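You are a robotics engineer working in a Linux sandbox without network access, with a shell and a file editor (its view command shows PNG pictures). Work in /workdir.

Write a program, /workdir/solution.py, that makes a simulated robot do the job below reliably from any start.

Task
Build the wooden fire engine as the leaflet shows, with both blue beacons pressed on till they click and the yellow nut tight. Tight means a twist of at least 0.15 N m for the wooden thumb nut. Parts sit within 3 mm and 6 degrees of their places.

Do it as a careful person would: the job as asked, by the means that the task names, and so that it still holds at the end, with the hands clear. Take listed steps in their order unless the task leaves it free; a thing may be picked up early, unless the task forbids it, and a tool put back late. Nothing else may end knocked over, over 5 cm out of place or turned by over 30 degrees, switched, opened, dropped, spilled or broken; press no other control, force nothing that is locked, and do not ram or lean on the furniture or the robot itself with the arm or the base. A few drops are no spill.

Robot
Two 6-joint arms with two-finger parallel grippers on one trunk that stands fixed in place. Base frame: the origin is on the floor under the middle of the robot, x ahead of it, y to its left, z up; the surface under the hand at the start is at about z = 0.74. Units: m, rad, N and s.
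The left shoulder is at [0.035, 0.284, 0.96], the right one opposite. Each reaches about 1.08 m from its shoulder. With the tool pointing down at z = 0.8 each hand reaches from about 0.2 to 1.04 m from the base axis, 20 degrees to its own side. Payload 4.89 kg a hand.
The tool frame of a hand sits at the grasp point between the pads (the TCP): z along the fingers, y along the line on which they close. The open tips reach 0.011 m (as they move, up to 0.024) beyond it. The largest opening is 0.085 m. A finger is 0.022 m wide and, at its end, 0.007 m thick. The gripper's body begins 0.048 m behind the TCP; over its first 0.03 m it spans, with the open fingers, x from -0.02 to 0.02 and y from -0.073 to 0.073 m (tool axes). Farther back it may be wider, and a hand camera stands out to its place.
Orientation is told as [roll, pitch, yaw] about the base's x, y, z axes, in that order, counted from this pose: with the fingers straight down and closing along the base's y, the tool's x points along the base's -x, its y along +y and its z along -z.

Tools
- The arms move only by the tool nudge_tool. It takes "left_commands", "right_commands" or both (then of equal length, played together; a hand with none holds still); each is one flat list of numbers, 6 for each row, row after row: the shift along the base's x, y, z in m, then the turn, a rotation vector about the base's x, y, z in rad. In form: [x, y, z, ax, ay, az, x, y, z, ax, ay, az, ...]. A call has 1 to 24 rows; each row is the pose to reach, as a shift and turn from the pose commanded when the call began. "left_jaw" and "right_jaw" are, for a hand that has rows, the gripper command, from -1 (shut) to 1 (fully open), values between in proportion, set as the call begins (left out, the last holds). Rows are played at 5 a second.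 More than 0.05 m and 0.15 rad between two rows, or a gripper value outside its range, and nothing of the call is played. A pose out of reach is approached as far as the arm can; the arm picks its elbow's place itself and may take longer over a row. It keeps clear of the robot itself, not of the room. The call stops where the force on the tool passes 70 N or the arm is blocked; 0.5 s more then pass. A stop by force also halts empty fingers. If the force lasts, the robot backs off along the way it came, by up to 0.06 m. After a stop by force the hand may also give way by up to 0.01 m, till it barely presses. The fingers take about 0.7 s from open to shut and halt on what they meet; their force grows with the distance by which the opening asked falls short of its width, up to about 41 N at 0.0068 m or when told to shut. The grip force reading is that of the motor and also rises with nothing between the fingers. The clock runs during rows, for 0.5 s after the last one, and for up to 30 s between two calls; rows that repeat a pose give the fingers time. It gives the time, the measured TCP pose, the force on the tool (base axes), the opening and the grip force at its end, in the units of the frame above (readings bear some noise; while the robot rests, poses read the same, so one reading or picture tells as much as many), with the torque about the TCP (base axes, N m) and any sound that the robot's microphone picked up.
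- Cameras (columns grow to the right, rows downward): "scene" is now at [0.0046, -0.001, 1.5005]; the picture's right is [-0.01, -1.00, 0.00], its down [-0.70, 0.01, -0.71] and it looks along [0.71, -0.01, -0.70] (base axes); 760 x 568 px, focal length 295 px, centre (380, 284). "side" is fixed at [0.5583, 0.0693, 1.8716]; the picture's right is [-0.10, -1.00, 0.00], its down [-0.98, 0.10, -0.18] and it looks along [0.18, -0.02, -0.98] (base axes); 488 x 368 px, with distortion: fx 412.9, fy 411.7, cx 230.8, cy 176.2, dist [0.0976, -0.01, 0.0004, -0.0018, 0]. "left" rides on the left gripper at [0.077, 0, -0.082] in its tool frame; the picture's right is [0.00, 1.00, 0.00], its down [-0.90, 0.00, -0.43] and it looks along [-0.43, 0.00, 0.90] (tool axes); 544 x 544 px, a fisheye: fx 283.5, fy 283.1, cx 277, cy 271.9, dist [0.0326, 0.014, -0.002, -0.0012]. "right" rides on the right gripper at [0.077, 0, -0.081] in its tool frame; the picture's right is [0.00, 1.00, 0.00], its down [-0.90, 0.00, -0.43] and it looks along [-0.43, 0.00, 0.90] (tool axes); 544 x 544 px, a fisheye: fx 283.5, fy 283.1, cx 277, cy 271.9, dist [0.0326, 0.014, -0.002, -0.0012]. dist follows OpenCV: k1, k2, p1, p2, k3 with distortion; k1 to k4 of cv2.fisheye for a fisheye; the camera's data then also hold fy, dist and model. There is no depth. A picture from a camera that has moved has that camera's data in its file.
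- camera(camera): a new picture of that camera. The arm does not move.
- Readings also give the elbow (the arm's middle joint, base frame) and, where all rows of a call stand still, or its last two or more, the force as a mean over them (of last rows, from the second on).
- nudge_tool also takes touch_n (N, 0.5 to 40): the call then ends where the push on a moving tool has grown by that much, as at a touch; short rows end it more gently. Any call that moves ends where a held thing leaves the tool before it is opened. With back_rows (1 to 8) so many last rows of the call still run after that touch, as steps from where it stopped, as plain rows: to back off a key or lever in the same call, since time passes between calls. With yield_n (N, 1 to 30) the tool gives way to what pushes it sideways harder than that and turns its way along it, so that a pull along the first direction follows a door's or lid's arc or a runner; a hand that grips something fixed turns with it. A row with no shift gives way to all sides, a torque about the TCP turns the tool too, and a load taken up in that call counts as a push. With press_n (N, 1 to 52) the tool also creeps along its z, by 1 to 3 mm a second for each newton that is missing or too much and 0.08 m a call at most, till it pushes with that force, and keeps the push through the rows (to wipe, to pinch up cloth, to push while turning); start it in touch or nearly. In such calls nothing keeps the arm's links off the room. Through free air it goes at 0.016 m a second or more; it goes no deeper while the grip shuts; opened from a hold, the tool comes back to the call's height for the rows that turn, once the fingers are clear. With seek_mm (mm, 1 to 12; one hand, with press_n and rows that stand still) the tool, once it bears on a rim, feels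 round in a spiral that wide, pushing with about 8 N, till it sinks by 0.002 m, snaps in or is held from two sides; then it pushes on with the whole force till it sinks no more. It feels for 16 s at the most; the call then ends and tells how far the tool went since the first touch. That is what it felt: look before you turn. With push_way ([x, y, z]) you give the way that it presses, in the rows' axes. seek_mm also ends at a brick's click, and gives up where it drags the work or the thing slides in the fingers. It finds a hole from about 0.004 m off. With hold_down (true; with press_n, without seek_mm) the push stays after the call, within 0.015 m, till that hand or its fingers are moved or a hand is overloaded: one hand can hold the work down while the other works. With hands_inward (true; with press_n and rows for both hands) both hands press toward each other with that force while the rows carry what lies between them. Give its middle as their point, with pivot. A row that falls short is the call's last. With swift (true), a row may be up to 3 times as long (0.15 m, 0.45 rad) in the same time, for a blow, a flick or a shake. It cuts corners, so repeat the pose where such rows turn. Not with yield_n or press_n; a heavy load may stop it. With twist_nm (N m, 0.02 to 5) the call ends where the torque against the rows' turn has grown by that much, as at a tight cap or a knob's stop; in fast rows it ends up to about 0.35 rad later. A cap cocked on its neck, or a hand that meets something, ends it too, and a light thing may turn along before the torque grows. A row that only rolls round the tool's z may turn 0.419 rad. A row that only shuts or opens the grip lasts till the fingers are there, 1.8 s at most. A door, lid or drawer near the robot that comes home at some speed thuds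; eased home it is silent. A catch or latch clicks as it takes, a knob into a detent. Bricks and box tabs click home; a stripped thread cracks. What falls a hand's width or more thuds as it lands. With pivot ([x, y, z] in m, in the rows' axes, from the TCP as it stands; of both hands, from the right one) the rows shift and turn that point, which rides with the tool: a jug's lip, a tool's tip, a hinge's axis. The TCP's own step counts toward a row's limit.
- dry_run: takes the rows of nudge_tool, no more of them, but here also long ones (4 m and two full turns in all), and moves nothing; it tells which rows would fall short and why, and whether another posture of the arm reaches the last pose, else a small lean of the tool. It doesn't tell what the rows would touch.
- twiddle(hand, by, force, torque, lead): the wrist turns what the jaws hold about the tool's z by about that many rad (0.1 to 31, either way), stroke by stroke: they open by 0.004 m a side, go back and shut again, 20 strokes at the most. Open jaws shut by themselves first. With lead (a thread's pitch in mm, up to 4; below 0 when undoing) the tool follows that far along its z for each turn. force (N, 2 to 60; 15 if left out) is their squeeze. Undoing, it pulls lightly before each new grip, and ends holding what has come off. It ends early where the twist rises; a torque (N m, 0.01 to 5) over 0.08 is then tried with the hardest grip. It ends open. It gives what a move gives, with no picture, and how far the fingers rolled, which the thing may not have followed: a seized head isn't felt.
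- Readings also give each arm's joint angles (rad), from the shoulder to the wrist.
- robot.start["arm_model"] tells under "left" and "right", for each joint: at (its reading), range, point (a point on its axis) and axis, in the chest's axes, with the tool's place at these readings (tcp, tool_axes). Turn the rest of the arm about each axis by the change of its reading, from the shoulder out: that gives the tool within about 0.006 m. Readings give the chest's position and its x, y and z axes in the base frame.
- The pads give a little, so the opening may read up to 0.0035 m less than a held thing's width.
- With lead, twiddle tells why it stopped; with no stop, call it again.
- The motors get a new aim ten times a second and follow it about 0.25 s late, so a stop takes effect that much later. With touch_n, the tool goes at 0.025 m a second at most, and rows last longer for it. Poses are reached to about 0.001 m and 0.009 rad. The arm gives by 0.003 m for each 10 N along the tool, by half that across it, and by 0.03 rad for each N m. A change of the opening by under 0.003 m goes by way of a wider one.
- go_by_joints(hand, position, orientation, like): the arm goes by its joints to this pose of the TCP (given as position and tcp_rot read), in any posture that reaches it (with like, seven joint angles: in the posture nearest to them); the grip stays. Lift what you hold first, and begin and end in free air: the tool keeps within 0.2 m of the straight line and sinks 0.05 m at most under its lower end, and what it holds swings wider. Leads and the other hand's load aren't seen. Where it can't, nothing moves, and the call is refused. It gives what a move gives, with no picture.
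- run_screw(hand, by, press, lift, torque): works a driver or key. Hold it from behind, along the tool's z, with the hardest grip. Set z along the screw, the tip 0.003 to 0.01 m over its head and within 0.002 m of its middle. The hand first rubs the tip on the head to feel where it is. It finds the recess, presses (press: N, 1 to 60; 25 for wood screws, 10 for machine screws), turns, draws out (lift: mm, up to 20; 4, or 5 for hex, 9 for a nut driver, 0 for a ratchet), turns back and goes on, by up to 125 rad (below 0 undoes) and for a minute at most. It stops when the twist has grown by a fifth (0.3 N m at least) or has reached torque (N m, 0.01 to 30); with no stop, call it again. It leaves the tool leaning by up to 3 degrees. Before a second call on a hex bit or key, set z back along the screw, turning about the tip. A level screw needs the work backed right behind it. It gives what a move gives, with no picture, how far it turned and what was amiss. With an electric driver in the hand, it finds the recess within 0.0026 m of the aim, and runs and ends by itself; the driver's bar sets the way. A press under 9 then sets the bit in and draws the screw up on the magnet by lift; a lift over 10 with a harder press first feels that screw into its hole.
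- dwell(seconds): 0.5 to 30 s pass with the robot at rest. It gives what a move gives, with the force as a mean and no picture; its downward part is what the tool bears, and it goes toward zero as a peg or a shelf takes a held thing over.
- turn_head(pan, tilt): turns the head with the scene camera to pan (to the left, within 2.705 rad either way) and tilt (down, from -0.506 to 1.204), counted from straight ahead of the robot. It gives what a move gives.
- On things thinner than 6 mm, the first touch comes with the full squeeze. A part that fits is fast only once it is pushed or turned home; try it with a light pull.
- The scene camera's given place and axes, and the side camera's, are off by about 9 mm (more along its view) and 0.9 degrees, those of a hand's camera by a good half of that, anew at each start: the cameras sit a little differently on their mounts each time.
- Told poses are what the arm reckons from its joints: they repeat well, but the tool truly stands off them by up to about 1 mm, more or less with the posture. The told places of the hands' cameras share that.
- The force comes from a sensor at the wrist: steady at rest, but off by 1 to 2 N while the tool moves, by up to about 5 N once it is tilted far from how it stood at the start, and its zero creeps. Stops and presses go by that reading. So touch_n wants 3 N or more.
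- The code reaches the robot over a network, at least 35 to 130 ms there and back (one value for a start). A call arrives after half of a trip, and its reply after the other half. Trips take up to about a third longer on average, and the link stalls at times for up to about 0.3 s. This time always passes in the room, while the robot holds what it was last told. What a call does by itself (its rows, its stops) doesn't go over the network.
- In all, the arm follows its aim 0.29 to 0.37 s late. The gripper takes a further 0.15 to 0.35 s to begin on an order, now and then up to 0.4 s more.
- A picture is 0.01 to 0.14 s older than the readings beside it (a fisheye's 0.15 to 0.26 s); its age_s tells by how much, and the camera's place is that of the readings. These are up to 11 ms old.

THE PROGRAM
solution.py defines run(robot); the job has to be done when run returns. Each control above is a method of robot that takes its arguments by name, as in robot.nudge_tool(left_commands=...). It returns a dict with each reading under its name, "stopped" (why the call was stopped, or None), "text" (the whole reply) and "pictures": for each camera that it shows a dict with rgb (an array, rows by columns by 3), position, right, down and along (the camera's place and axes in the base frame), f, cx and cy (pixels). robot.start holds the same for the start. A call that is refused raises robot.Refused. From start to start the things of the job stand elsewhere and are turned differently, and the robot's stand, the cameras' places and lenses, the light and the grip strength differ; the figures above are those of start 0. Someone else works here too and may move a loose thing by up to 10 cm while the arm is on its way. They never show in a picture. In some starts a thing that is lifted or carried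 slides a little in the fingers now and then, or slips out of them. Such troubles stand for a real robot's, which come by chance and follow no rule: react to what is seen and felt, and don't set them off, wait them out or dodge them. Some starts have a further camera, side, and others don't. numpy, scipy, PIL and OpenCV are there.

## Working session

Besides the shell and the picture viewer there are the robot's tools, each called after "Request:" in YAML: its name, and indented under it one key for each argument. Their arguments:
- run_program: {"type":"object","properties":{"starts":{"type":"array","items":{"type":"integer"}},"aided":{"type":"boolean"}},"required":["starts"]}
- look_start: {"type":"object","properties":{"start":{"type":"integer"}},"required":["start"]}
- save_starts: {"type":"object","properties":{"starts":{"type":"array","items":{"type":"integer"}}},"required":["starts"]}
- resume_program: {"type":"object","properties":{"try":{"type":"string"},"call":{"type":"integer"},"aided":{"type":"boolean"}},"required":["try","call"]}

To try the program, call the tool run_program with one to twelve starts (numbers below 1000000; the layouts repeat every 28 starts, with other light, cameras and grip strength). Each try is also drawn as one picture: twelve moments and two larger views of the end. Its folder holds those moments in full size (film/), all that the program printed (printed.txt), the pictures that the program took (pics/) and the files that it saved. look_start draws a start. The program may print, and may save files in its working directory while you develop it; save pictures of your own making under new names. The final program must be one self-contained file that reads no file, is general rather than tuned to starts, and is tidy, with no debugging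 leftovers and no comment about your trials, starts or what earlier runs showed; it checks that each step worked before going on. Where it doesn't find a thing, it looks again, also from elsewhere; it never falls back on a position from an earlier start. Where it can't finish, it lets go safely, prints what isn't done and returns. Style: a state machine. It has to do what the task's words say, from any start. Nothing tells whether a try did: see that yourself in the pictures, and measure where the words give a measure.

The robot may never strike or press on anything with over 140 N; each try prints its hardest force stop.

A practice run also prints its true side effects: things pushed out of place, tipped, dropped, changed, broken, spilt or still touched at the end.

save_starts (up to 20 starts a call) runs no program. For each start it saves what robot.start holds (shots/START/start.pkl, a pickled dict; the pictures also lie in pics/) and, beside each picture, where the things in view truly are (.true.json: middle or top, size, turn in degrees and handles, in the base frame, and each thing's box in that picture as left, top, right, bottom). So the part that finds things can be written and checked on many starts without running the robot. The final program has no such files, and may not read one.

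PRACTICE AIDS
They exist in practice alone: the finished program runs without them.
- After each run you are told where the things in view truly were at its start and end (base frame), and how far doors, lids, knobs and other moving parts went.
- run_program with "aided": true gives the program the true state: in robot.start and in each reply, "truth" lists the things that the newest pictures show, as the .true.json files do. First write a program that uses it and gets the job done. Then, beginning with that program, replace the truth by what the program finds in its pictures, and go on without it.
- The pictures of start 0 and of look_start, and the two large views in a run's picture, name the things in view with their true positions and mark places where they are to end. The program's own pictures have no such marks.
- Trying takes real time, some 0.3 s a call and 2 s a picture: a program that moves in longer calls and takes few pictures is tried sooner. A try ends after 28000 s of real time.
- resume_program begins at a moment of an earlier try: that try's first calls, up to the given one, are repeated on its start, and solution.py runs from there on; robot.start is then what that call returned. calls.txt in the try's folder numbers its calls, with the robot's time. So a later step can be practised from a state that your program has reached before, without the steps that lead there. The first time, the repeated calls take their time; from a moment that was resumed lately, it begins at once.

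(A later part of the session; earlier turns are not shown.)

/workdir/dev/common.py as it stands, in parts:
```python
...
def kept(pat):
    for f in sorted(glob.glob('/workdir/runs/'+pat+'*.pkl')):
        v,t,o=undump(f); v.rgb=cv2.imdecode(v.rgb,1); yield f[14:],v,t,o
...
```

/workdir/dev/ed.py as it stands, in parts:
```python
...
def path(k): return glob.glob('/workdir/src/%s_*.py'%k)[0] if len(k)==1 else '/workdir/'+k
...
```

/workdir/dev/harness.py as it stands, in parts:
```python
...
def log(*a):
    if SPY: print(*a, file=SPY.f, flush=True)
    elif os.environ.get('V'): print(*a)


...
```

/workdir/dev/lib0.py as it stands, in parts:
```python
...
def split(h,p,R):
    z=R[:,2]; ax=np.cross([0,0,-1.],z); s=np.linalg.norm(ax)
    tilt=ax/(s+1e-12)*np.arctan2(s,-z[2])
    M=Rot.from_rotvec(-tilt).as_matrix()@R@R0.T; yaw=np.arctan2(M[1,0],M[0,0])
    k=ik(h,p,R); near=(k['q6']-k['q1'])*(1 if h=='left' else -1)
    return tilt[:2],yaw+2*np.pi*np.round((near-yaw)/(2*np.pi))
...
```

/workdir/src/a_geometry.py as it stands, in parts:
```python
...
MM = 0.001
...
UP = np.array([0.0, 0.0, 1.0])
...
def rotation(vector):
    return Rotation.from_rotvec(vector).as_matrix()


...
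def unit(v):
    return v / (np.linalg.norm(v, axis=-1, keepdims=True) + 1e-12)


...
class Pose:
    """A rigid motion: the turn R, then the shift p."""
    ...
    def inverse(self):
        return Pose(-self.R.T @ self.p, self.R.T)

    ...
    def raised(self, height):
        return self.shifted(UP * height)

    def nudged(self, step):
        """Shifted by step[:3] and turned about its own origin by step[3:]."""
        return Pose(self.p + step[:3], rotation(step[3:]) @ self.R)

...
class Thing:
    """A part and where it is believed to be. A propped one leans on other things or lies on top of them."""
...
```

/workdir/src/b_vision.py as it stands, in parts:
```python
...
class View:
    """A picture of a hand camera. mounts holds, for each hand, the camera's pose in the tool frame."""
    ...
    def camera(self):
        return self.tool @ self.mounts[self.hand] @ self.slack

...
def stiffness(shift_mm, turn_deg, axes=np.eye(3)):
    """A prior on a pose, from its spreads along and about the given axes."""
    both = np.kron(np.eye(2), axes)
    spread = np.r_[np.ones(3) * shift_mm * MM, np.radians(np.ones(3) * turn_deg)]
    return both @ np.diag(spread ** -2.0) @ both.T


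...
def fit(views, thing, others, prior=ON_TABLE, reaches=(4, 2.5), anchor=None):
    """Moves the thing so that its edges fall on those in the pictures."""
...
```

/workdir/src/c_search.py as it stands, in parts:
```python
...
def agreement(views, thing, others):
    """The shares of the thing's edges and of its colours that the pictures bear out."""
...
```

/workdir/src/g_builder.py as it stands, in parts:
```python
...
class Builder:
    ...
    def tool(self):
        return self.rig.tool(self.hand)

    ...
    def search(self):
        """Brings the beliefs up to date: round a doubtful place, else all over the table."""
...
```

View /workdir/dev/m.png

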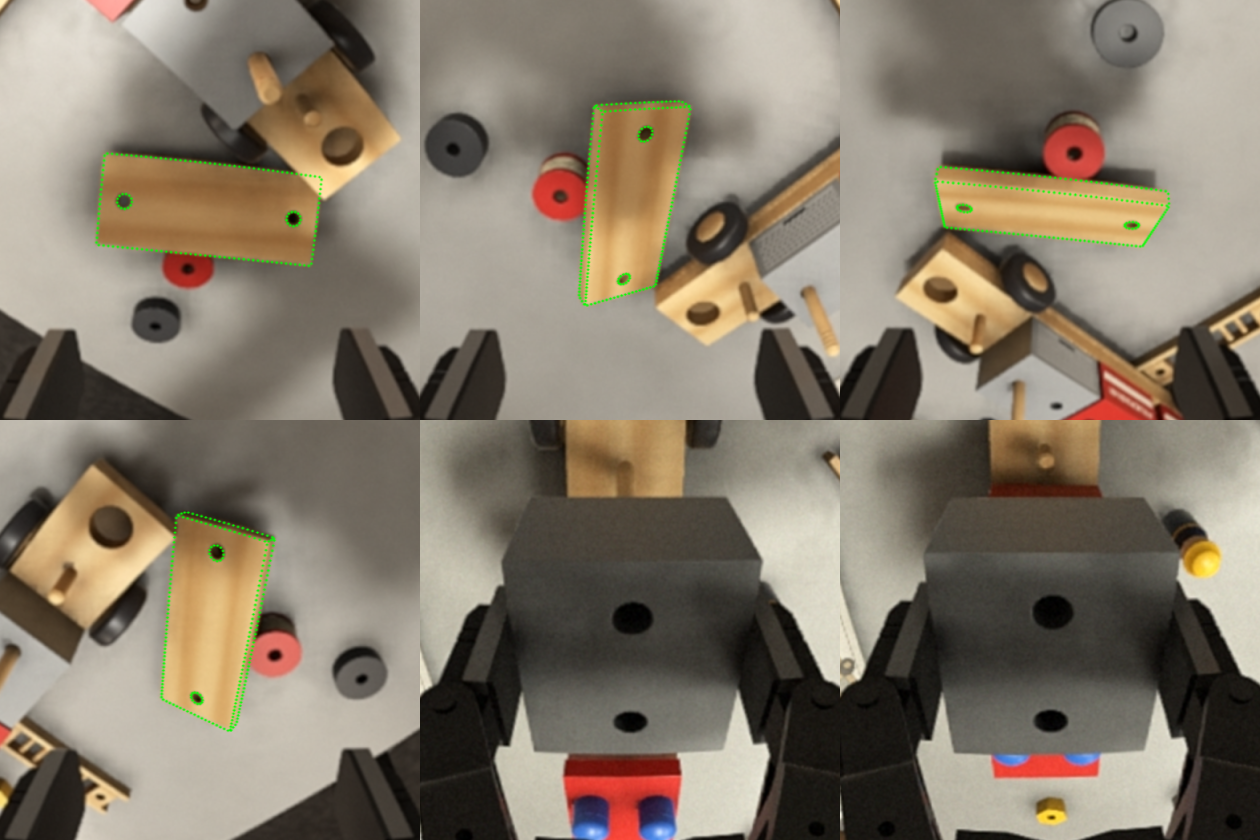

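```bash
cd /workdir/dev; export OMP_NUM_THREADS=1; cat hand.py; grep -c . /dev/null; grep -h "truly" ../runs/02[0147]_*/log.txt | awk '{for(i=1;i<=NF;i++) if($i=="tilt") print $(i+1)}' | sort -n | uniq -c
```

```text
from common import *
import re
rng=np.random.default_rng(0); R={}
for run in sys.argv[1:]:
  for d in sorted(glob.glob('runs/'+run+'*')):
    L=open(d+'/log.txt').read(); seen=Counter()
    for f,v,t,o in kept(d[5:]+'/views/*lookout'):
        n=int(os.path.basename(f).split('_')[0]); seen[t.shape]+=1
        if seen[t.shape]>2: continue
        b=undump(d+'/at/%d.pkl'%(n-1)); v.fingers=View(dict(f=1,fy=1,cx=1,cy=1,dist=0,rgb=v.rgb),v.hand,v.tool,b.rig.width(v.hand),v.mounts).fingers
        m=re.search(r'#%d camera.*\n.*\n  truly \[([^]]*)\].*tilt (\d+)'%n,L); tz=float(m.group(1).split()[2]) if m else 0
        h=sight_load(v,t.shape,b.held); P0=v.tool@b.held; P=v.tool@h; e=P0.step_to(P)*1000
        if abs(tz)>1.5 or abs(e[2])>1: print(f,'true z',tz,'tilt',m and m.group(2),'est',e[:3],'tilt %.1f'%np.degrees(P.tilt))
        for k in range(2):
            dz=rng.uniform(2,7); c=v.tool(UP*.012); T=Pose(c,rotation(v.tool.R[:,1]*np.radians(rng.uniform(-2,2))))@Pose(-c)
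            Q=v.tool@sight_load(v,t.shape,v.tool.inverse()@(T@P).raised(dz*MM)); e=P.step_to(Q)
            R.setdefault(t.shape.name,[]).append((np.linalg.norm(e[:2])*1000,abs(e[2])*1000,np.degrees(np.linalg.norm(e[3:]))))
for k,r in R.items(): print(k,len(r),'median',np.median(r,0),'max',np.max(r,0))
0
    599 0
    189 1
      9 2
      6 3
      8 4
      4 10
      1 11
      1 16
      4 179
     12 180
```

```bash
cd /workdir/dev; export OMP_NUM_THREADS=1; cat > x.py <<'E'
import re,glob
for f in sorted(glob.glob('../runs/02[0147]_*/log.txt')):
    L=open(f).read()
    for m in re.finditer(r'#(\d+) camera.*\n  in hand \[([^]]*)\] (.*)\n  truly (.*) tilt (\d+) ([\d.]+)',L):
        r=max(map(float,m[2].split())); t=int(m[5])
        if 1<t<170 or r<.6:
            job=re.findall(r'JOB (\w+ ?\w*) (?:left|right)',L[:m.start()])[-1]
            print(f[8:-8],m[1],job,r,re.sub(' +',' ',m[4]),t,m[6])
E
python x.py
```

```text
020_start112 84 firefighter 0.53 [-0.3 -0.4 -0.1] -> [-0.1 -0.5 -0.1] 0 0.4
020_start112 86 firefighter 0.48 [ 0.4 -0.8 -0.4] -> [ 0.6 -0.8 -0.4] 1 0.2
020_start112 346 ladder rest 0.15 [ 1. -1. 0.1] -> [ 1. -0.6 0.1] 0 0.3
020_start112 348 ladder rest 0.15 [ 1. -0.5 0.4] -> [ 1. -0.5 0.4] 0 0.2
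020_start113 82 firefighter 0.47 [-0.7 -0.1 -0.4] -> [-0.1 -0.6 -0.4] 1 0.4
020_start113 84 firefighter 0.42 [ 0.5 -0.5 -0.4] -> [ 0.3 -0.6 -0.4] 1 0.3
020_start113 109 cab wall 0.35 [0.3 0.2 0.2] -> [ 0.7 -0.2 0.2] 1 0.3
020_start113 111 cab wall 0.26 [ 0.3 -0.2 -0. ] -> [ 0.3 -0.3 -0. ] 0 0.2
020_start113 356 ladder rest 0.23 [-0.2 0.6 -0.3] -> [-0.5 2. -0.4] 1 0.2
020_start113 358 ladder rest 0.29 [-0.8 1.9 0.6] -> [-0.8 2. 0.6] 0 0.3
020_start113 453 nut 0.67 [ 0.8 0.2 -0.2] -> [ 0.7 0.4 -0.2] 10 10.1
020_start113 455 nut 0.76 [-0.4 0.2 -0.3] -> [-0.2 0.1 -0.3] 10 10.0
020_start113 457 nut 0.73 [-1. -0.6 -0.1] -> [-1. -0.7 -0.1] 10 10.1
020_start113 459 nut 0.67 [ 0.4 -0.1 0. ] -> [ 0.4 -0.3 0. ] 10 9.8
020_start114 83 firefighter 0.41 [-0. 0.2 -0.1] -> [ 0.3 -0.3 -0.1] 0 0.1
020_start114 85 firefighter 0.39 [ 0.2 0. -0.4] -> [ 0.2 0. -0.4] 0 0.2
020_start114 111 cab wall 0.37 [ 0.2 -0.1 0. ] -> [-0.1 0.1 -0. ] 0 0.3
020_start114 113 cab wall 0.36 [ 0.1 -0.1 -0.2] -> [ 0. -0.1 -0.2] 0 0.2
020_start114 332 ladder rest 0.17 [ 0. -0.1 0.5] -> [-0.1 -0. 0.5] 0 0.2
020_start114 334 ladder rest 0.21 [ 0.5 -0.3 -0.2] -> [ 0.4 -0.3 -0.2] 0 0.3
020_start116 86 firefighter 0.5 [0.3 0.3 0.5] -> [ 0.5 -0.6 0.5] 0 0.2
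020_start116 88 firefighter 0.45 [ 0.4 -1.1 0.3] -> [ 0.5 -1.2 0.3] 0 0.1
020_start116 115 cab wall 0.39 [ 0.1 0.1 -0.5] -> [ 0.3 -0.2 -0.5] 0 0.3
020_start116 117 cab wall 0.34 [ 0.3 -1.1 -0.4] -> [ 0.4 -1.1 -0.4] 0 0.1
020_start116 356 ladder rest 0.1 [-0.4 -0.9 0.1] -> [-0.2 -1.2 0.1] 0 0.5
020_start116 358 ladder rest 0.0 [ 0.5 -1.1 -0.3] -> [ 0.5 -1.1 -0.3] 0 0.1
020_start118 102 firefighter 0.58 [ 0.3 0.5 -1.3] -> [ 0.3 0.5 -1.3] 1 0.2
020_start118 131 cab wall 0.35 [ 0.3 1.2 -2.6] -> [ 0.2 0.1 -2.6] 1 0.1
020_start118 133 cab wall 0.34 [ 0.3 -0.8 -2.6] -> [ 0.3 -0.9 -2.5] 1 0.1
020_start118 323 deck board 0.89 [-0.1 -0.9 -4.9] -> [-0.1 -0.8 -1.1] 2 2.5
020_start118 370 ladder rest 0.37 [ 0. 0.4 -0.1] -> [-0.2 0.7 -0.1] 0 0.1
020_start118 372 ladder rest 0.33 [0.2 0.5 0.4] -> [0.2 0.5 0.4] 0 0.1
020_start118 464 nut 0.0 [ 0.4 0.1 -0.5] -> [ 0.5 -0.2 -0.5] 1 0.1
020_start118 466 nut 0.0 [ 0.3 -0.4 -0.3] -> [ 0.3 -0.3 -0.3] 1 0.2
020_start118 622 hose reel 0.55 [-0.4 1.2 0.2] -> [-0.4 1.2 0.2] 1 0.1
020_start118 663 firefighter 0.55 [-0.1 -0. 0.3] -> [-0.3 0.4 0.3] 0 0.2
020_start118 665 firefighter 0.51 [-0.1 0.2 0.5] -> [-0.1 0.3 0.5] 0 0.2
020_start119 82 firefighter 0.65 [ 0.2 0.4 -4.2] -> [-2.4 -9.4 4.5] 2 17.1
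020_start119 84 firefighter 0.68 [-2.3 -7.7 6.7] -> [ -4.2 -14.8 6.6] 16 21.2
020_start119 157 firefighter 0.43 [-0.5 0.2 0.2] -> [-0.1 -0.4 0.2] 0 0.2
020_start119 159 firefighter 0.43 [ 0.2 -1.5 1.2] -> [ 0.2 -0.8 0.8] 11 10.5
020_start119 215 firefighter 0.37 [-0.4 -0.1 -0.3] -> [-0.5 -0.8 -0.3] 0 0.4
020_start119 217 firefighter 0.34 [-0.2 -1. -0.2] -> [-0.1 -1. -0.2] 0 0.1
020_start119 241 cab wall 0.36 [0.6 0. 0.6] -> [ 0.8 -0.3 0.6] 0 0.1
020_start119 243 cab wall 0.28 [-0. -0.8 0.4] -> [-0. -0.8 0.4] 0 0.1
020_start119 251 cab wall 0.37 [-0. -0.8 0.4] -> [-0. -0.8 0.3] 0 0.4
020_start119 253 cab wall 0.27 [ 0.7 0. -0.6] -> [ 0.7 0. -0.6] 0 0.2
020_start119 261 cab wall 0.35 [ 0.2 -0.3 -0.3] -> [ 0.2 -0.3 -0.3] 1 0.4
020_start119 263 cab wall 0.28 [ 0.7 0.1 -0.3] -> [ 0.7 0.1 -0.3] 0 0.2
020_start119 271 cab wall 0.33 [ 0.8 -0.5 0.5] -> [ 0.8 -0.5 0.5] 1 0.3
020_start119 273 cab wall 0.26 [-0.1 -0.4 0.1] -> [-0.1 -0.4 0.1] 0 0.2
020_start119 283 cab wall 0.36 [-0. -0.5 0.1] -> [-0. -0.5 0.1] 0 0.1
020_start119 285 cab wall 0.28 [-0.1 -0.7 0.3] -> [-0.1 -0.6 0.2] 0 0.2
020_start119 292 cab wall 0.34 [ 0.1 -0.5 0.3] -> [ 0.1 -0.5 0.3] 1 0.4
020_start119 294 cab wall 0.26 [ 0.6 -0.3 0. ] -> [ 0.6 -0.3 0. ] 0 0.1
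020_start119 305 cab wall 0.36 [ 0. -0.3 0.3] -> [ 0.1 -0.3 0.3] 0 0.1
020_start119 307 cab wall 0.27 [-0.2 -0.6 0.6] -> [-0.2 -0.6 0.6] 0 0.1
020_start119 326 cab wall 0.33 [-0.3 0. 0.6] -> [-0. -0.2 0.6] 0 0.2
020_start119 328 cab wall 0.27 [ 0.6 -0.5 0.6] -> [ 0.6 -0.5 0.5] 0 0.3
020_start119 337 cab wall 0.36 [ 0. -0.9 0. ] -> [ 0.1 -0.9 0. ] 0 0.3
020_start119 339 cab wall 0.25 [ 0.6 -0. 0.3] -> [ 0.5 -0. 0.3] 0 0.1
020_start119 346 cab wall 0.34 [-0.2 -0.5 0.4] -> [-0.1 -0.5 0.4] 0 0.0
020_start119 348 cab wall 0.26 [ 0.4 0. -0. ] -> [ 0.4 0. -0.1] 0 0.1
020_start119 358 cab wall 0.35 [ 0.2 -0.2 0. ] -> [ 0.2 -0.2 0. ] 0 0.3
020_start119 360 cab wall 0.25 [ 0.5 -0.8 -0.4] -> [ 0.5 -0.8 -0.4] 0 0.3
020_start119 369 cab wall 0.33 [ 0.8 -1. 0.2] -> [ 0.8 -1. 0.2] 1 0.3
020_start119 371 cab wall 0.25 [ 0.8 -0.4 0.5] -> [ 0.8 -0.4 0.5] 1 0.3
020_start119 381 cab wall 0.33 [ 0.1 -0.8 0.6] -> [ 0.1 -0.8 0.6] 1 0.2
020_start119 383 cab wall 0.25 [ 0.6 -0.6 -0.6] -> [ 0.6 -0.6 -0.6] 0 0.0
020_start119 391 cab wall 0.34 [ 0.4 -0.4 0. ] -> [ 0.4 -0.4 0. ] 0 0.1
020_start119 393 cab wall 0.25 [-0.2 -0.6 0.1] -> [-0.2 -0.6 0.1] 0 0.1
020_start119 410 cab wall 0.34 [ 0.1 0.4 -0.1] -> [ 0.4 0. -0.1] 0 0.2
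020_start119 412 cab wall 0.25 [ 0.5 0.2 -0.2] -> [ 0.5 0.2 -0.2] 0 0.2
020_start119 420 cab wall 0.36 [-0. 0.1 -0.2] -> [-0. 0.1 -0.2] 0 0.4
020_start119 422 cab wall 0.25 [ 0.2 -0.7 -0.4] -> [ 0.2 -0.7 -0.4] 0 0.2
020_start119 430 cab wall 0.34 [ 0.3 -0. -0.2] -> [ 0.3 0. -0.2] 1 0.4
020_start119 432 cab wall 0.26 [-0.3 -0.8 -0.3] -> [-0.3 -0.8 -0.3] 0 0.1
020_start119 439 cab wall 0.35 [ 0.1 0.3 -0.3] -> [ 0.1 0.3 -0.3] 0 0.2
020_start119 441 cab wall 0.25 [-0.2 0.2 0.1] -> [-0.2 0.2 0.1] 0 0.1
020_start119 449 cab wall 0.35 [-0. 0.1 -0.1] -> [-0. 0.1 -0.2] 1 0.4
020_start119 451 cab wall 0.25 [ 0.4 0.1 -0.2] -> [ 0.4 0.1 -0.2] 0 0.1
020_start119 461 cab wall 0.34 [-0. -0.4 -0.2] -> [-0. -0.4 -0.2] 1 0.4
020_start119 463 cab wall 0.27 [-0. -0. -0.1] -> [-0. -0. -0.1] 0 0.2
020_start119 470 cab wall 0.34 [ 0.1 -0.1 -0.1] -> [ 0.1 -0.1 -0.1] 1 0.4
020_start119 472 cab wall 0.27 [ 0.1 0.2 -0.4] -> [ 0.1 0.2 -0.4] 0 0.3
020_start119 491 cab wall 0.33 [-0.3 0.2 0.6] -> [-0.1 -0. 0.6] 0 0.2
020_start119 493 cab wall 0.22 [-0. -0.5 0.5] -> [ 0. -0.5 0.4] 0 0.3
020_start119 501 cab wall 0.31 [ 0. -1. 0.4] -> [ 0. -1. 0.4] 0 0.3
020_start119 503 cab wall 0.23 [-0.3 -0.3 0.1] -> [-0.3 -0.3 0.1] 0 0.3
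020_start119 510 cab wall 0.32 [ 0.6 -0.4 0.3] -> [ 0.7 -0.4 0.3] 0 0.3
020_start119 512 cab wall 0.23 [-0.1 -0.1 -0.1] -> [-0.1 -0.1 -0.2] 0 0.3
020_start119 519 cab wall 0.32 [ 0.3 -0.8 0.3] -> [ 0.3 -0.8 0.3] 0 0.2
020_start119 521 cab wall 0.21 [-0.1 -0.5 0.1] -> [-0.1 -0.5 0.1] 0 0.2
020_start119 529 cab wall 0.33 [ 0.2 -0.3 -0. ] -> [ 0.3 -0.3 -0. ] 0 0.1
020_start119 531 cab wall 0.23 [-0.1 -0.3 0.3] -> [-0.1 -0.3 0.3] 0 0.1
020_start119 540 cab wall 0.32 [ 0.1 -0. -0.1] -> [ 0.1 -0. -0.1] 0 0.1
020_start119 542 cab wall 0.22 [ 0.7 -0. 0.1] -> [0.7 0. 0. ] 0 0.2
020_start119 549 cab wall 0.31 [-0.1 -0.4 -0.1] -> [-0.1 -0.4 -0.1] 0 0.3
020_start119 551 cab wall 0.23 [-0.1 0. -0.6] -> [-0.1 0.1 -0.6] 0 0.2
020_start119 570 cab wall 0.4 [ 0.5 0.1 -0.3] -> [ 0.8 -0.1 -0.3] 0 0.3
020_start119 572 cab wall 0.31 [ 0.3 -0.4 0.1] -> [ 0.3 -0.3 0.1] 0 0.4
020_start119 581 cab wall 0.39 [ 0. -0.5 0.5] -> [ 0. -0.4 0.4] 0 0.2
020_start119 583 cab wall 0.27 [-0.3 -0.3 0.4] -> [-0.4 -0.3 0.4] 1 0.3
020_start119 591 cab wall 0.36 [ 0.4 -0.5 0.1] -> [ 0.4 -0.5 0.1] 0 0.2
020_start119 593 cab wall 0.29 [-0.1 -0.5 -0.4] -> [-0.1 -0.5 -0.4] 0 0.2
020_start119 601 cab wall 0.35 [ 0.1 -0.2 -0.3] -> [ 0.1 -0.2 -0.3] 1 0.3
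020_start119 603 cab wall 0.3 [ 0.6 -0.2 -0.5] -> [ 0.6 -0.2 -0.5] 0 0.3
020_start119 612 cab wall 0.38 [ 0.2 -0.6 -0.1] -> [ 0.2 -0.6 -0.1] 0 0.2
020_start119 614 cab wall 0.26 [ 0.1 -0.5 -0.4] -> [ 0.1 -0.5 -0.4] 0 0.2
020_start119 623 cab wall 0.36 [ 0.6 -0.5 -0.5] -> [ 0.6 -0.5 -0.5] 1 0.2
020_start119 625 cab wall 0.26 [ 0.3 -0.3 -0. ] -> [ 0.3 -0.3 -0. ] 1 0.2
020_start119 633 cab wall 0.35 [ 0.1 -0.3 0.2] -> [ 0.1 -0.3 0.2] 0 0.1
020_start119 635 cab wall 0.27 [-0.1 -0.2 -0.6] -> [-0.1 -0.2 -0.6] 0 0.2
020_start119 655 cab wall 0.12 [-0.3 -0.3 -0.1] -> [-0.1 -0.5 -0.1] 0 0.4
020_start119 657 cab wall 0.04 [-0.1 -0.5 -0.2] -> [-0.1 -0.5 -0.3] 1 0.2
020_start119 665 cab wall 0.11 [ 0. 0.1 -0.2] -> [ 0. 0.1 -0.2] 0 0.3
020_start119 667 cab wall 0.06 [-0.1 -0.4 -0.1] -> [-0.1 -0.4 -0.1] 1 0.3
020_start119 675 cab wall 0.12 [ 0.5 0.2 -0.1] -> [ 0.6 0.2 -0.1] 0 0.3
020_start119 677 cab wall 0.04 [ 0. -0. -0.5] -> [ 0. -0. -0.6] 0 0.3
020_start119 685 cab wall 0.12 [-0.2 -0.3 -0.5] -> [-0.2 -0.3 -0.5] 0 0.0
020_start119 687 cab wall 0.05 [-0.3 -0.1 -0.2] -> [-0.3 -0.1 -0.2] 0 0.1
020_start119 695 cab wall 0.12 [ 0. 0. -0.2] -> [ 0. 0. -0.2] 0 0.0
020_start119 697 cab wall 0.05 [-0.1 -0.3 0.2] -> [-0.1 -0.3 0.2] 0 0.1
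020_start119 705 cab wall 0.12 [ 0. -0.1 -0.4] -> [ 0. -0.1 -0.4] 0 0.0
020_start119 707 cab wall 0.05 [-0.5 0. -0.5] -> [-0.5 0. -0.5] 0 0.0
020_start119 715 cab wall 0.13 [-0.4 -0. -0.4] -> [-0.4 0. -0.4] 0 0.2
020_start119 717 cab wall 0.05 [0.7 0.3 0. ] -> [0.7 0.3 0. ] 0 0.1
020_start119 735 cab wall 0.14 [-0.4 -0.9 -0. ] -> [-0.2 -0.9 -0. ] 0 0.3
020_start119 737 cab wall 0.05 [-0.3 -0.5 0.5] -> [-0.3 -0.5 0.4] 1 0.3
020_start119 746 cab wall 0.15 [-0.3 0.1 0.2] -> [-0.2 0.1 0.2] 1 0.5
020_start119 748 cab wall 0.03 [-0.3 -0.2 0.5] -> [-0.3 -0.2 0.5] 0 0.3
020_start119 758 cab wall 0.13 [-0.4 -0.3 0.2] -> [-0.4 -0.3 0.1] 1 0.3
020_start119 760 cab wall 0.05 [-0.2 -0.4 0. ] -> [-0.2 -0.4 -0. ] 0 0.3
020_start119 768 cab wall 0.1 [ 0. -0. 0.1] -> [0. 0. 0.1] 0 0.5
020_start119 770 cab wall 0.06 [ 0.3 -0.1 0.1] -> [ 0.3 -0.1 0. ] 1 0.3
020_start119 780 cab wall 0.14 [-0.2 -0.2 0.4] -> [-0.2 -0.2 0.4] 0 0.1
020_start119 782 cab wall 0.05 [ 0.1 -0.3 0.5] -> [ 0.1 -0.3 0.5] 0 0.2
020_start119 791 cab wall 0.14 [ 0.5 -0.3 0.1] -> [ 0.6 -0.3 0.1] 0 0.5
020_start119 793 cab wall 0.05 [-0.1 0. -0.4] -> [-0.1 0. -0.4] 0 0.1
020_start119 802 cab wall 0.14 [ 0.1 -0.4 0.1] -> [ 0.1 -0.3 0. ] 0 0.1
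020_start119 804 cab wall 0.04 [-0.2 0. -0.3] -> [-0.2 0. -0.4] 0 0.3
020_start119 822 cab wall 0.16 [-0.2 -0.2 -2.5] -> [ 0.3 0.9 -2.4] 0 0.2
020_start119 824 cab wall 0.07 [ 0.3 0.8 -2.5] -> [ 0.4 0.8 -2.5] 0 0.2
020_start119 831 cab wall 0.18 [ 0.7 0.8 -2.4] -> [ 0.7 0.9 -2.4] 1 0.3
020_start119 833 cab wall 0.07 [ 0.5 0.9 -2.1] -> [ 0.4 0.8 -2.1] 0 0.3
020_start119 840 cab wall 0.16 [ 1. 1. -1.9] -> [ 1. 1. -1.8] 1 0.4
020_start119 842 cab wall 0.07 [-0.1 1. -2.3] -> [-0.1 0.9 -2.3] 0 0.2
020_start119 850 cab wall 0.17 [ 0.2 0.9 -2. ] -> [ 0.1 0.9 -1.9] 0 0.2
020_start119 852 cab wall 0.08 [ 0.1 1.1 -2.3] -> [ 0. 1.1 -2.2] 1 0.4
020_start119 860 cab wall 0.17 [ 1.1 0.6 -1.8] -> [ 1.1 0.6 -1.7] 0 0.1
020_start119 862 cab wall 0.06 [ 0.4 0.9 -2. ] -> [ 0.4 0.9 -2. ] 1 0.4
020_start119 870 cab wall 0.17 [-0. 0.9 -1.8] -> [-0. 0.9 -1.8] 1 0.4
020_start119 872 cab wall 0.06 [-0. 0.9 -1.8] -> [-0. 0.9 -1.8] 0 0.1
020_start119 880 cab wall 0.16 [ 0. 0.6 -2. ] -> [ 0. 0.6 -1.9] 0 0.1
020_start119 882 cab wall 0.07 [ 0.7 0.9 -1.8] -> [ 0.7 0.8 -1.8] 0 0.0
020_start120 85 firefighter 0.37 [-0.3 0.7 0.5] -> [-0. 0.1 0.5] 0 0.2
020_start120 87 firefighter 0.33 [-0.2 -0.3 0.5] -> [-0.3 -0.3 0.5] 0 0.2
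020_start120 113 cab wall 0.35 [-0.4 1. -0.2] -> [-0.2 0.5 -0.2] 0 0.5
020_start120 115 cab wall 0.27 [ 0.1 0.3 -0.2] -> [ 0.1 0.3 -0.2] 0 0.3
020_start120 348 ladder rest 0.24 [0.2 0.4 0. ] -> [0.1 0.5 0. ] 0 0.3
020_start120 350 ladder rest 0.24 [-0.3 0.8 0.3] -> [-0.3 0.8 0.3] 0 0.3
020_start121 82 firefighter 0.53 [-0.1 0.3 0.3] -> [-0. -0.3 0.3] 0 0.1
020_start121 84 firefighter 0.4 [-0.3 -1.3 0.3] -> [-0.3 -1.3 0.3] 0 0.2
020_start122 83 firefighter 0.34 [ 0.1 0.5 -0.8] -> [ 0.6 0. -0.8] 0 0.3
020_start122 85 firefighter 0.34 [ 0.8 -0.1 -0.2] -> [ 0.8 -0.1 -0.2] 0 0.2
020_start122 113 cab wall 0.38 [-0.6 0.4 -3.6] -> [-0.9 0.5 -0.7] 0 0.3
020_start122 115 cab wall 0.36 [ 0.1 0.1 -0.8] -> [ 0.1 0.1 -0.8] 0 0.3
020_start122 391 ladder rest 0.22 [-0.2 0.1 -0.1] -> [-0.4 0.1 -0.1] 0 0.2
020_start122 393 ladder rest 0.2 [0.1 0. 0.1] -> [ 0.1 -0. 0.1] 0 0.3
020_start124 110 cab wall 0.32 [ 0.8 -0.6 0.2] -> [ 1.2 -0.1 0.2] 0 0.1
020_start124 112 cab wall 0.28 [ 0.9 -0.4 -0.3] -> [ 0.9 -0.4 -0.3] 0 0.1
020_start124 329 ladder rest 0.07 [ 1.1 -0.1 0.4] -> [ 1.3 -0.4 0.4] 0 0.3
020_start124 331 ladder rest 0.0 [ 1.2 -0.3 0.2] -> [ 1.3 -0.3 0.2] 0 0.2
020_start124 422 nut 0.04 [-0.4 0.1 0.9] -> [-0.3 0.1 0.9] 0 0.2
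020_start124 424 nut 0.0 [-0.2 0.6 0.3] -> [-0. 0.5 0.3] 0 0.3
020_start124 585 hose reel 0.59 [-0.3 0.7 -0. ] -> [-0.4 0.7 -0. ] 1 0.4
020_start124 613 firefighter 0.49 [-0.4 -0.1 0.2] -> [-0.3 -0.2 0.2] 0 0.3
021_start145 85 firefighter 0.57 [-0.5 0.4 -0.3] -> [-0.4 0.1 -0.3] 0 0.5
021_start145 194 beacon 0.56 [ 0.2 -0.1 0.8] -> [ 0.4 -0. 0.8] 1 0.0
021_start145 484 nut 0.52 [ 0.7 -0.4 1.7] -> [-1.1 -0.5 1.7] 179 0.1
021_start149 142 cab roof 0.78 [-0.1 0.6 -2.4] -> [-0.3 0.5 -0.1] 2 0.6
021_start151 205 beacon 0.68 [ 0.5 -0.6 0.5] -> [ 0.9 -0.5 0.5] 3 0.4
021_start151 207 beacon 0.64 [0. 0.6 0.3] -> [0. 0.6 0.3] 3 0.3
021_start151 510 nut 0.52 [-0.2 0.2 0.2] -> [0.1 0.1 0.2] 1 0.5
021_start151 512 nut 0.56 [0.4 0.1 0.2] -> [0.5 0.1 0.2] 0 0.2
021_start151 683 hose reel 0.45 [-0.1 -0.3 -0.5] -> [-0.2 -0.2 -0.5] 1 0.4
021_start151 738 firefighter 0.58 [-0. 1.4 -0.5] -> [-0. 0.5 -0.5] 1 0.6
021_start151 740 firefighter 0.61 [-0.2 0.3 -1.6] -> [-0.2 0.2 -1.6] 2 0.2
021_start153 650 hose reel 0.47 [-0.7 -1.1 -1.6] -> [-0.8 -1.1 -1.6] 1 0.3
021_start154 517 nut 0.57 [0.6 0.8 0.4] -> [0.8 0.7 0.4] 0 0.3
021_start154 674 hose reel 0.43 [ 0. -0. 0.1] -> [0. 0. 0.1] 1 0.1
021_start155 187 cab roof 0.55 [-0.3 -2.1 -1.6] -> [-0.1 -2.1 2.3] 3 0.5
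021_start155 189 cab roof 0.61 [-0.1 -2.2 1.5] -> [ 0. -2. 1.5] 2 0.2
021_start156 623 hose reel 0.47 [ 0.2 -0.5 -1. ] -> [ 0.1 -0.4 -1. ] 0 0.2
021_start157 195 beacon 0.56 [-0.4 0.1 0.5] -> [-0.5 0.1 0.5] 0 0.4
021_start157 433 nut 0.59 [ 0.4 -0.7 1.3] -> [ 0.5 -0.5 1.3] 0 0.3
021_start157 602 hose reel 0.52 [0.7 0.5 0.7] -> [0.7 0.5 0.7] 0 0.2
021_start157 631 firefighter 0.56 [-0.7 0. -0.2] -> [-0.5 0.1 -0.2] 0 0.2
024_start163 137 firefighter 0.59 [-0.6 -1.1 0.1] -> [-0.4 -1. 0.1] 0 0.5
024_start163 139 firefighter 0.59 [-0.2 -1.2 -0.3] -> [-0.1 -1.3 -0.3] 0 0.1
027_start164 174 beacon 0.57 [ 0.9 0.2 -0.3] -> [ 0.9 0.3 -0.3] 1 0.2
027_start164 887 hose reel 0.45 [0. 0.3 0.6] -> [0. 0.4 0.6] 1 0.2
027_start165 164 firefighter 0.51 [ 0.4 0.4 -1.2] -> [ 0.4 -0.2 -1.2] 4 0.3
027_start165 166 firefighter 0.52 [-0.5 -0.7 -1.3] -> [-0.8 -0.7 -1.3] 4 0.2
027_start165 175 firefighter 0.53 [-1. -0.8 -1.4] -> [-0.8 -0.9 -1.4] 4 0.3
027_start165 177 firefighter 0.52 [-0. -0.7 -1.4] -> [-0.1 -0.6 -1.4] 4 0.5
027_start165 185 firefighter 0.54 [ 0.3 -0.9 -1.2] -> [ 0.4 -0.9 -1.2] 4 0.3
027_start165 187 firefighter 0.51 [-0.2 -1. -1.6] -> [-0.5 -0.9 -1.6] 4 0.2
027_start165 195 firefighter 0.54 [-0.7 -0.6 -1.4] -> [-0.6 -0.6 -1.4] 4 0.3
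027_start165 197 firefighter 0.56 [-0.3 -0.9 -1. ] -> [-0.6 -0.9 -1. ] 4 0.2
027_start165 931 nut 0.32 [-1.6 0.4 2.1] -> [-2.1 0.5 2.1] 3 0.2
027_start165 1108 hose reel 0.5 [-0.6 0.2 -0.4] -> [-0.6 0.3 -0.4] 0 0.2
027_start167 240 beacon 0.69 [ 0.7 -0.3 0.7] -> [ 0.9 -0. 0.7] 2 0.4
027_start167 242 beacon 0.66 [1. 0.1 1.1] -> [1. 0.2 1.1] 2 0.2
027_start167 645 nut 0.74 [-0.4 -0.4 0.9] -> [-0.4 -0.4 0.9] 2 0.5
027_start167 835 hose reel 0.48 [-0.1 0.8 -0.2] -> [-0.2 0.9 -0.2] 1 0.2
027_start177 816 hose reel 0.48 [-0.1 0.6 -0.2] -> [-0.2 0.7 -0.2] 0 0.3
027_start186 324 locker 0.52 [ 0.6 -0.2 -1.1] -> [ 0.7 -0.3 1.1] 3 0.5
027_start187 140 cab roof 0.74 [ 0.4 0.2 -4.7] -> [ 0.3 0.4 -1.5] 3 0.8
027_start187 142 cab roof 0.8 [ 0.2 0.3 -1. ] -> [ 0.2 0.4 -1. ] 2 0.1
027_start188 720 hose reel 0.48 [ 0.1 0. -0.2] -> [ 0. 0. -0.2] 180 0.3
027_start190 622 hose reel 0.5 [ 0.3 -0.7 0.3] -> [ 0.3 -0.7 0.3] 1 0.1
```

```bash
cd /workdir/dev; export OMP_NUM_THREADS=1; cat > hand2.py <<'E'
from common import *
import re
def tipped(view,shape,held):
    closing, before = view.tool.R[:, 1], view.tool @ held
    level = unit(np.cross(closing, UP)); axes = np.c_[level, closing, np.cross(level, closing)]
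    out=[]
    for tip,drop in itertools.product(np.radians([-6,-3,3,6]),(1,4)):
        c=view.tool(UP*.01); R=rotation(closing*tip)
        part=Thing(shape,Pose(c+R@(before.p-c),R@before.R).raised(-drop*MM))
        fit([view],part,[],stiffness((.5,.3,1),(.03,1,.03),axes),(4,3,2.5))
        out.append((agreement([view],part,[])[0],part.pose))
    return max(out,key=lambda x:x[0])
for run in sys.argv[1:]:
  for d in sorted(glob.glob('runs/'+run+'*')):
    L=open(d+'/log.txt').read()
    for f,v,t,o in kept(d[5:]+'/views/*_[le][on][ot]'):
        if 'lookout' not in f and 'entry' not in f: continue
        n=int(os.path.basename(f).split('_')[0])
        m=re.search(r'w ([\d.]+) .*\n(?:==.*\n)?#%d camera.*\n  in hand \[([^]]*)\] \[(.*)\]\n  truly \[([^]]*)\] -> \[([^]]*)\] tilt (\d+)'%n,L)
        if not m: continue
        v.fingers=View(dict(f=1,fy=1,cx=1,cy=1,dist=0,rgb=v.rgb),v.hand,v.tool,float(m[1]),v.mounts).fingers
        A=lambda s:np.array(s.split(),float)
        held=(v.tool.inverse()@t.pose).nudged(-A(m[3])/1000); true=t.middle+A(m[5])*MM
        r0=agreement([v],t,[])[0]; r,P=tipped(v,t.shape,held); tt=min(int(m[6]),180-int(m[6]))
        if tt>1 or r>r0+.05: print(f[:12],n,t.shape.name,'%.2f %.2f'%(r0,r),'true',tt,'est %.1f'%np.degrees(P.tilt),A(m[5]),((true-Thing(t.shape,P).middle)*1000).round(1),flush=True)
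E
(python hand2.py 021 > a.txt 2>&1 &); python hand2.py 024 027 > b.txt 2>&1; sleep 5; cat a.txt b.txt | wc -l;  cat a.txt b.txt | tr -s ' ' | head -70
```

```text
71
021_start142 84 firefighter 0.73 0.78 true 0 est 1.6 [ 0. 0.2 -0.5] [-0. 0.5 -0.8]
021_start142 343 ladder rest 0.80 0.86 true 0 est 2.2 [ 0.3 0.3 -0.3] [0.3 0.6 0.1]
021_start145 85 firefighter 0.60 0.68 true 0 est 1.9 [-0.4 0.1 -0.3] [-0.4 0.2 -0.6]
021_start145 484 nut 0.64 0.73 true 1 est 0.5 [-1.1 -0.5 1.7] [-0.9 -0.5 0.8]
021_start149 142 cab roof 0.83 0.83 true 2 est 0.5 [-0.3 0.5 -0.1] [-0.3 0.3 -0.4]
021_start151 205 beacon 0.69 0.71 true 3 est 4.0 [ 0.9 -0.5 0.5] [ 1.6 -0.5 1.7]
021_start151 207 beacon 0.64 0.70 true 3 est 3.0 [0. 0.6 0.3] [0.2 0.6 0.4]
021_start151 510 nut 0.53 0.62 true 1 est 3.7 [0.1 0.1 0.2] [0.6 0.4 0.8]
021_start151 512 nut 0.56 0.63 true 0 est 3.4 [0.5 0.1 0.2] [0.9 0.4 0.8]
021_start151 729 firefighter 0.71 0.78 true 1 est 1.7 [-0.3 0.3 -0. ] [-0.5 0.1 0.1]
021_start151 738 firefighter 0.60 0.79 true 1 est 2.7 [-0. 0.5 -0.5] [-0.3 0.5 0.5]
021_start151 740 firefighter 0.61 0.79 true 2 est 3.4 [-0.2 0.2 -1.6] [-0.4 0.2 -0.6]
021_start153 86 firefighter 0.64 0.78 true 1 est 2.6 [-0.2 -1.4 -0.2] [ 0.1 -1.3 -0.1]
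021_start153 88 firefighter 0.71 0.78 true 1 est 2.0 [ 0.4 -1.7 1. ] [ 0.5 -1.3 0.6]
021_start153 470 nut 0.63 0.70 true 0 est 3.1 [ 1. -0.1 -0.3] [ 1.6 -0.3 1.7]
021_start153 676 firefighter 0.63 0.75 true 0 est 1.9 [ 0.1 -0.9 -0.2] [ 0.1 -0.3 -0.7]
021_start154 517 nut 0.57 0.63 true 0 est 6.1 [0.8 0.7 0.4] [1.5 0.6 1.8]
021_start154 672 hose reel 0.69 0.75 true 0 est 1.6 [0.7 0.2 0.4] [ 0.5 -0.7 -0.7]
021_start154 704 firefighter 0.61 0.72 true 1 est 2.5 [ 0.9 -1.4 0.2] [ 1. -0.5 -1. ]
021_start154 706 firefighter 0.61 0.72 true 1 est 2.0 [ 0.3 -0.8 -0. ] [ 0.5 -0.2 -1. ]
021_start155 187 cab roof 0.60 0.84 true 3 est 3.5 [-0.1 -2.1 2.3] [ 0.1 -1.1 0. ]
021_start155 189 cab roof 0.61 0.78 true 2 est 3.1 [ 0. -2. 1.5] [ 0.1 -1.3 -0.5]
021_start156 83 firefighter 0.66 0.79 true 0 est 1.8 [ 0.1 -1.5 -0.1] [ 0.3 -1.3 -0.1]
021_start156 621 hose reel 0.68 0.76 true 1 est 3.6 [ 0.5 -0. -1.1] [ 0.5 -0.4 -1.4]
021_start157 82 firefighter 0.70 0.78 true 1 est 2.2 [ 0.4 -0.6 0.1] [ 0.4 -0.4 0.1]
021_start157 600 hose reel 0.69 0.75 true 1 est 4.8 [0.7 0.7 0.5] [0.8 1.8 1.4]
021_start157 602 hose reel 0.52 0.58 true 0 est 2.2 [0.7 0.5 0.7] [0.8 1.2 1.4]
021_start157 631 firefighter 0.56 0.68 true 0 est 1.7 [-0.5 0.1 -0.2] [-0.8 0.3 -1. ]
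024_start161 323 beacon 0.66 0.73 true 0 est 3.1 [ 0. -0.7 0.6] [ 0.1 -0.9 1. ]
024_start161 325 beacon 0.62 0.71 true 0 est 3.3 [-0.1 -0.7 0.6] [-0. -0.8 1. ]
024_start162 322 beacon 0.67 0.72 true 1 est 3.2 [-0.3 0.2 0.3] [-0.3 0.2 -0.2]
024_start162 324 beacon 0.64 0.72 true 1 est 3.3 [-0.3 0.4 0.7] [-0.3 0.4 0.4]
024_start163 137 firefighter 0.59 0.64 true 0 est 6.3 [-0.4 -1. 0.1] [-0.5 -3.4 0.1]
024_start163 139 firefighter 0.59 0.66 true 0 est 2.8 [-0.1 -1.3 -0.3] [-0.1 -0.7 -0.1]
027_start164 203 beacon 0.64 0.71 true 0 est 3.3 [-0.3 -0.7 0.4] [-0.2 -0.7 0.3]
027_start164 885 hose reel 0.65 0.71 true 1 est 2.7 [-0.1 -0.1 -0.4] [-0.1 -0.8 -1.1]
027_start165 1106 hose reel 0.67 0.77 true 0 est 2.2 [-0.6 0.4 -0. ] [-0.6 -0.6 -1.2]
027_start165 164 firefighter 0.52 0.80 true 4 est 4.2 [ 0.4 -0.2 -1.2] [ 0.3 -0.1 -0. ]
027_start165 166 firefighter 0.52 0.78 true 4 est 4.7 [-0.8 -0.7 -1.3] [-0.6 -0.7 0.3]
027_start165 175 firefighter 0.53 0.79 true 4 est 4.0 [-0.8 -0.9 -1.4] [-0.7 -0.8 -0.1]
027_start165 177 firefighter 0.52 0.80 true 4 est 5.0 [-0.1 -0.6 -1.4] [ 0. -0.6 0.2]
027_start165 185 firefighter 0.54 0.80 true 4 est 4.5 [ 0.4 -0.9 -1.2] [ 0.4 -0.9 0.4]
027_start165 187 firefighter 0.51 0.79 true 4 est 5.6 [-0.5 -0.9 -1.6] [-0. -0.6 -0.2]
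027_start165 195 firefighter 0.54 0.78 true 4 est 4.4 [-0.6 -0.6 -1.4] [-0.4 -0.6 0.1]
027_start165 197 firefighter 0.56 0.78 true 4 est 4.6 [-0.6 -0.9 -1. ] [-0.2 -1. 0.7]
027_start165 653 locker 0.79 0.84 true 0 est 0.2 [0.4 0.2 0. ] [ 0.4 0.3 -0.5]
027_start165 891 ladder 0.64 0.69 true 0 est 0.3 [0. 0.1 0.1] [-0. -0.4 -1.2]
027_start165 929 nut 0.62 0.71 true 0 est 3.5 [ 0.4 -0.3 0.4] [ 1. -0.3 2.8]
027_start165 931 nut 0.33 0.49 true 3 est 4.7 [-2.1 0.5 2.1] [1.1 0.5 1.6]
027_start167 240 beacon 0.70 0.72 true 2 est 3.4 [ 0.9 -0. 0.7] [1. 0. 0.6]
027_start167 242 beacon 0.66 0.70 true 2 est 3.1 [1. 0.2 1.1] [1.1 0.2 1.1]
027_start167 645 nut 0.74 0.75 true 2 est 1.7 [-0.4 -0.4 0.9] [-0.8 -0.5 1.8]
027_start167 833 hose reel 0.66 0.76 true 1 est 3.0 [-0.2 -0. -0.3] [ 0.1 -0.8 -1.3]
027_start177 456 ladder rest 0.76 0.83 true 0 est 2.6 [-0.2 -0.4 0.1] [-0.2 -0.3 0.2]
027_start177 814 hose reel 0.70 0.78 true 0 est 3.7 [ 0.2 -0.1 0.2] [0.2 1.5 1.7]
027_start186 207 beacon 0.68 0.73 true 1 est 3.4 [0.8 0.5 0.2] [0.9 0.6 0. ]
027_start186 209 beacon 0.62 0.71 true 1 est 3.4 [0.9 0.1 0.9] [1. 0.1 0.8]
027_start186 324 locker 0.56 0.83 true 3 est 3.2 [ 0.7 -0.3 1.1] [ 0.7 -0.2 0.3]
027_start187 140 cab roof 0.79 0.84 true 3 est 2.4 [ 0.3 0.4 -1.5] [ 0.6 0.5 -0.9]
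027_start187 142 cab roof 0.80 0.85 true 2 est 1.8 [ 0.2 0.4 -1. ] [ 0.5 0.4 -0.2]
027_start188 192 beacon 0.66 0.73 true 0 est 3.3 [-0.4 0.3 0.3] [-0.3 0.3 0.2]
027_start188 535 nut 0.61 0.67 true 0 est 2.8 [ 0. -0.4 0.4] [ 0.3 -0.4 0.9]
027_start188 537 nut 0.61 0.69 true 0 est 2.7 [ 0.1 -0.6 0.2] [ 0.4 -0.6 0.9]
027_start188 718 hose reel 0.67 0.77 true 0 est 2.8 [0.2 0.2 0.2] [ 0.2 -0.9 -1.2]
027_start190 170 beacon 0.60 0.66 true 0 est 3.6 [0.2 0.7 0.9] [0.2 0.9 0.9]
027_start190 196 beacon 0.65 0.70 true 1 est 3.4 [ 0.1 -0. 0.2] [0.1 0.1 0. ]
027_start190 449 nut 0.62 0.67 true 1 est 2.6 [0.5 0.9 0.1] [1. 0.7 1.9]
027_start190 451 nut 0.67 0.73 true 0 est 2.9 [0.9 0.1 0.3] [ 1.2 -0. 1.3]
027_start190 620 hose reel 0.71 0.77 true 1 est 2.4 [-0.2 -0. -0.2] [-0.2 -0.9 -1.2]
027_start190 669 firefighter 0.60 0.67 true 0 est 1.6 [ 0.7 -0.3 -0.2] [ 0.6 -0.4 -0.4]
```

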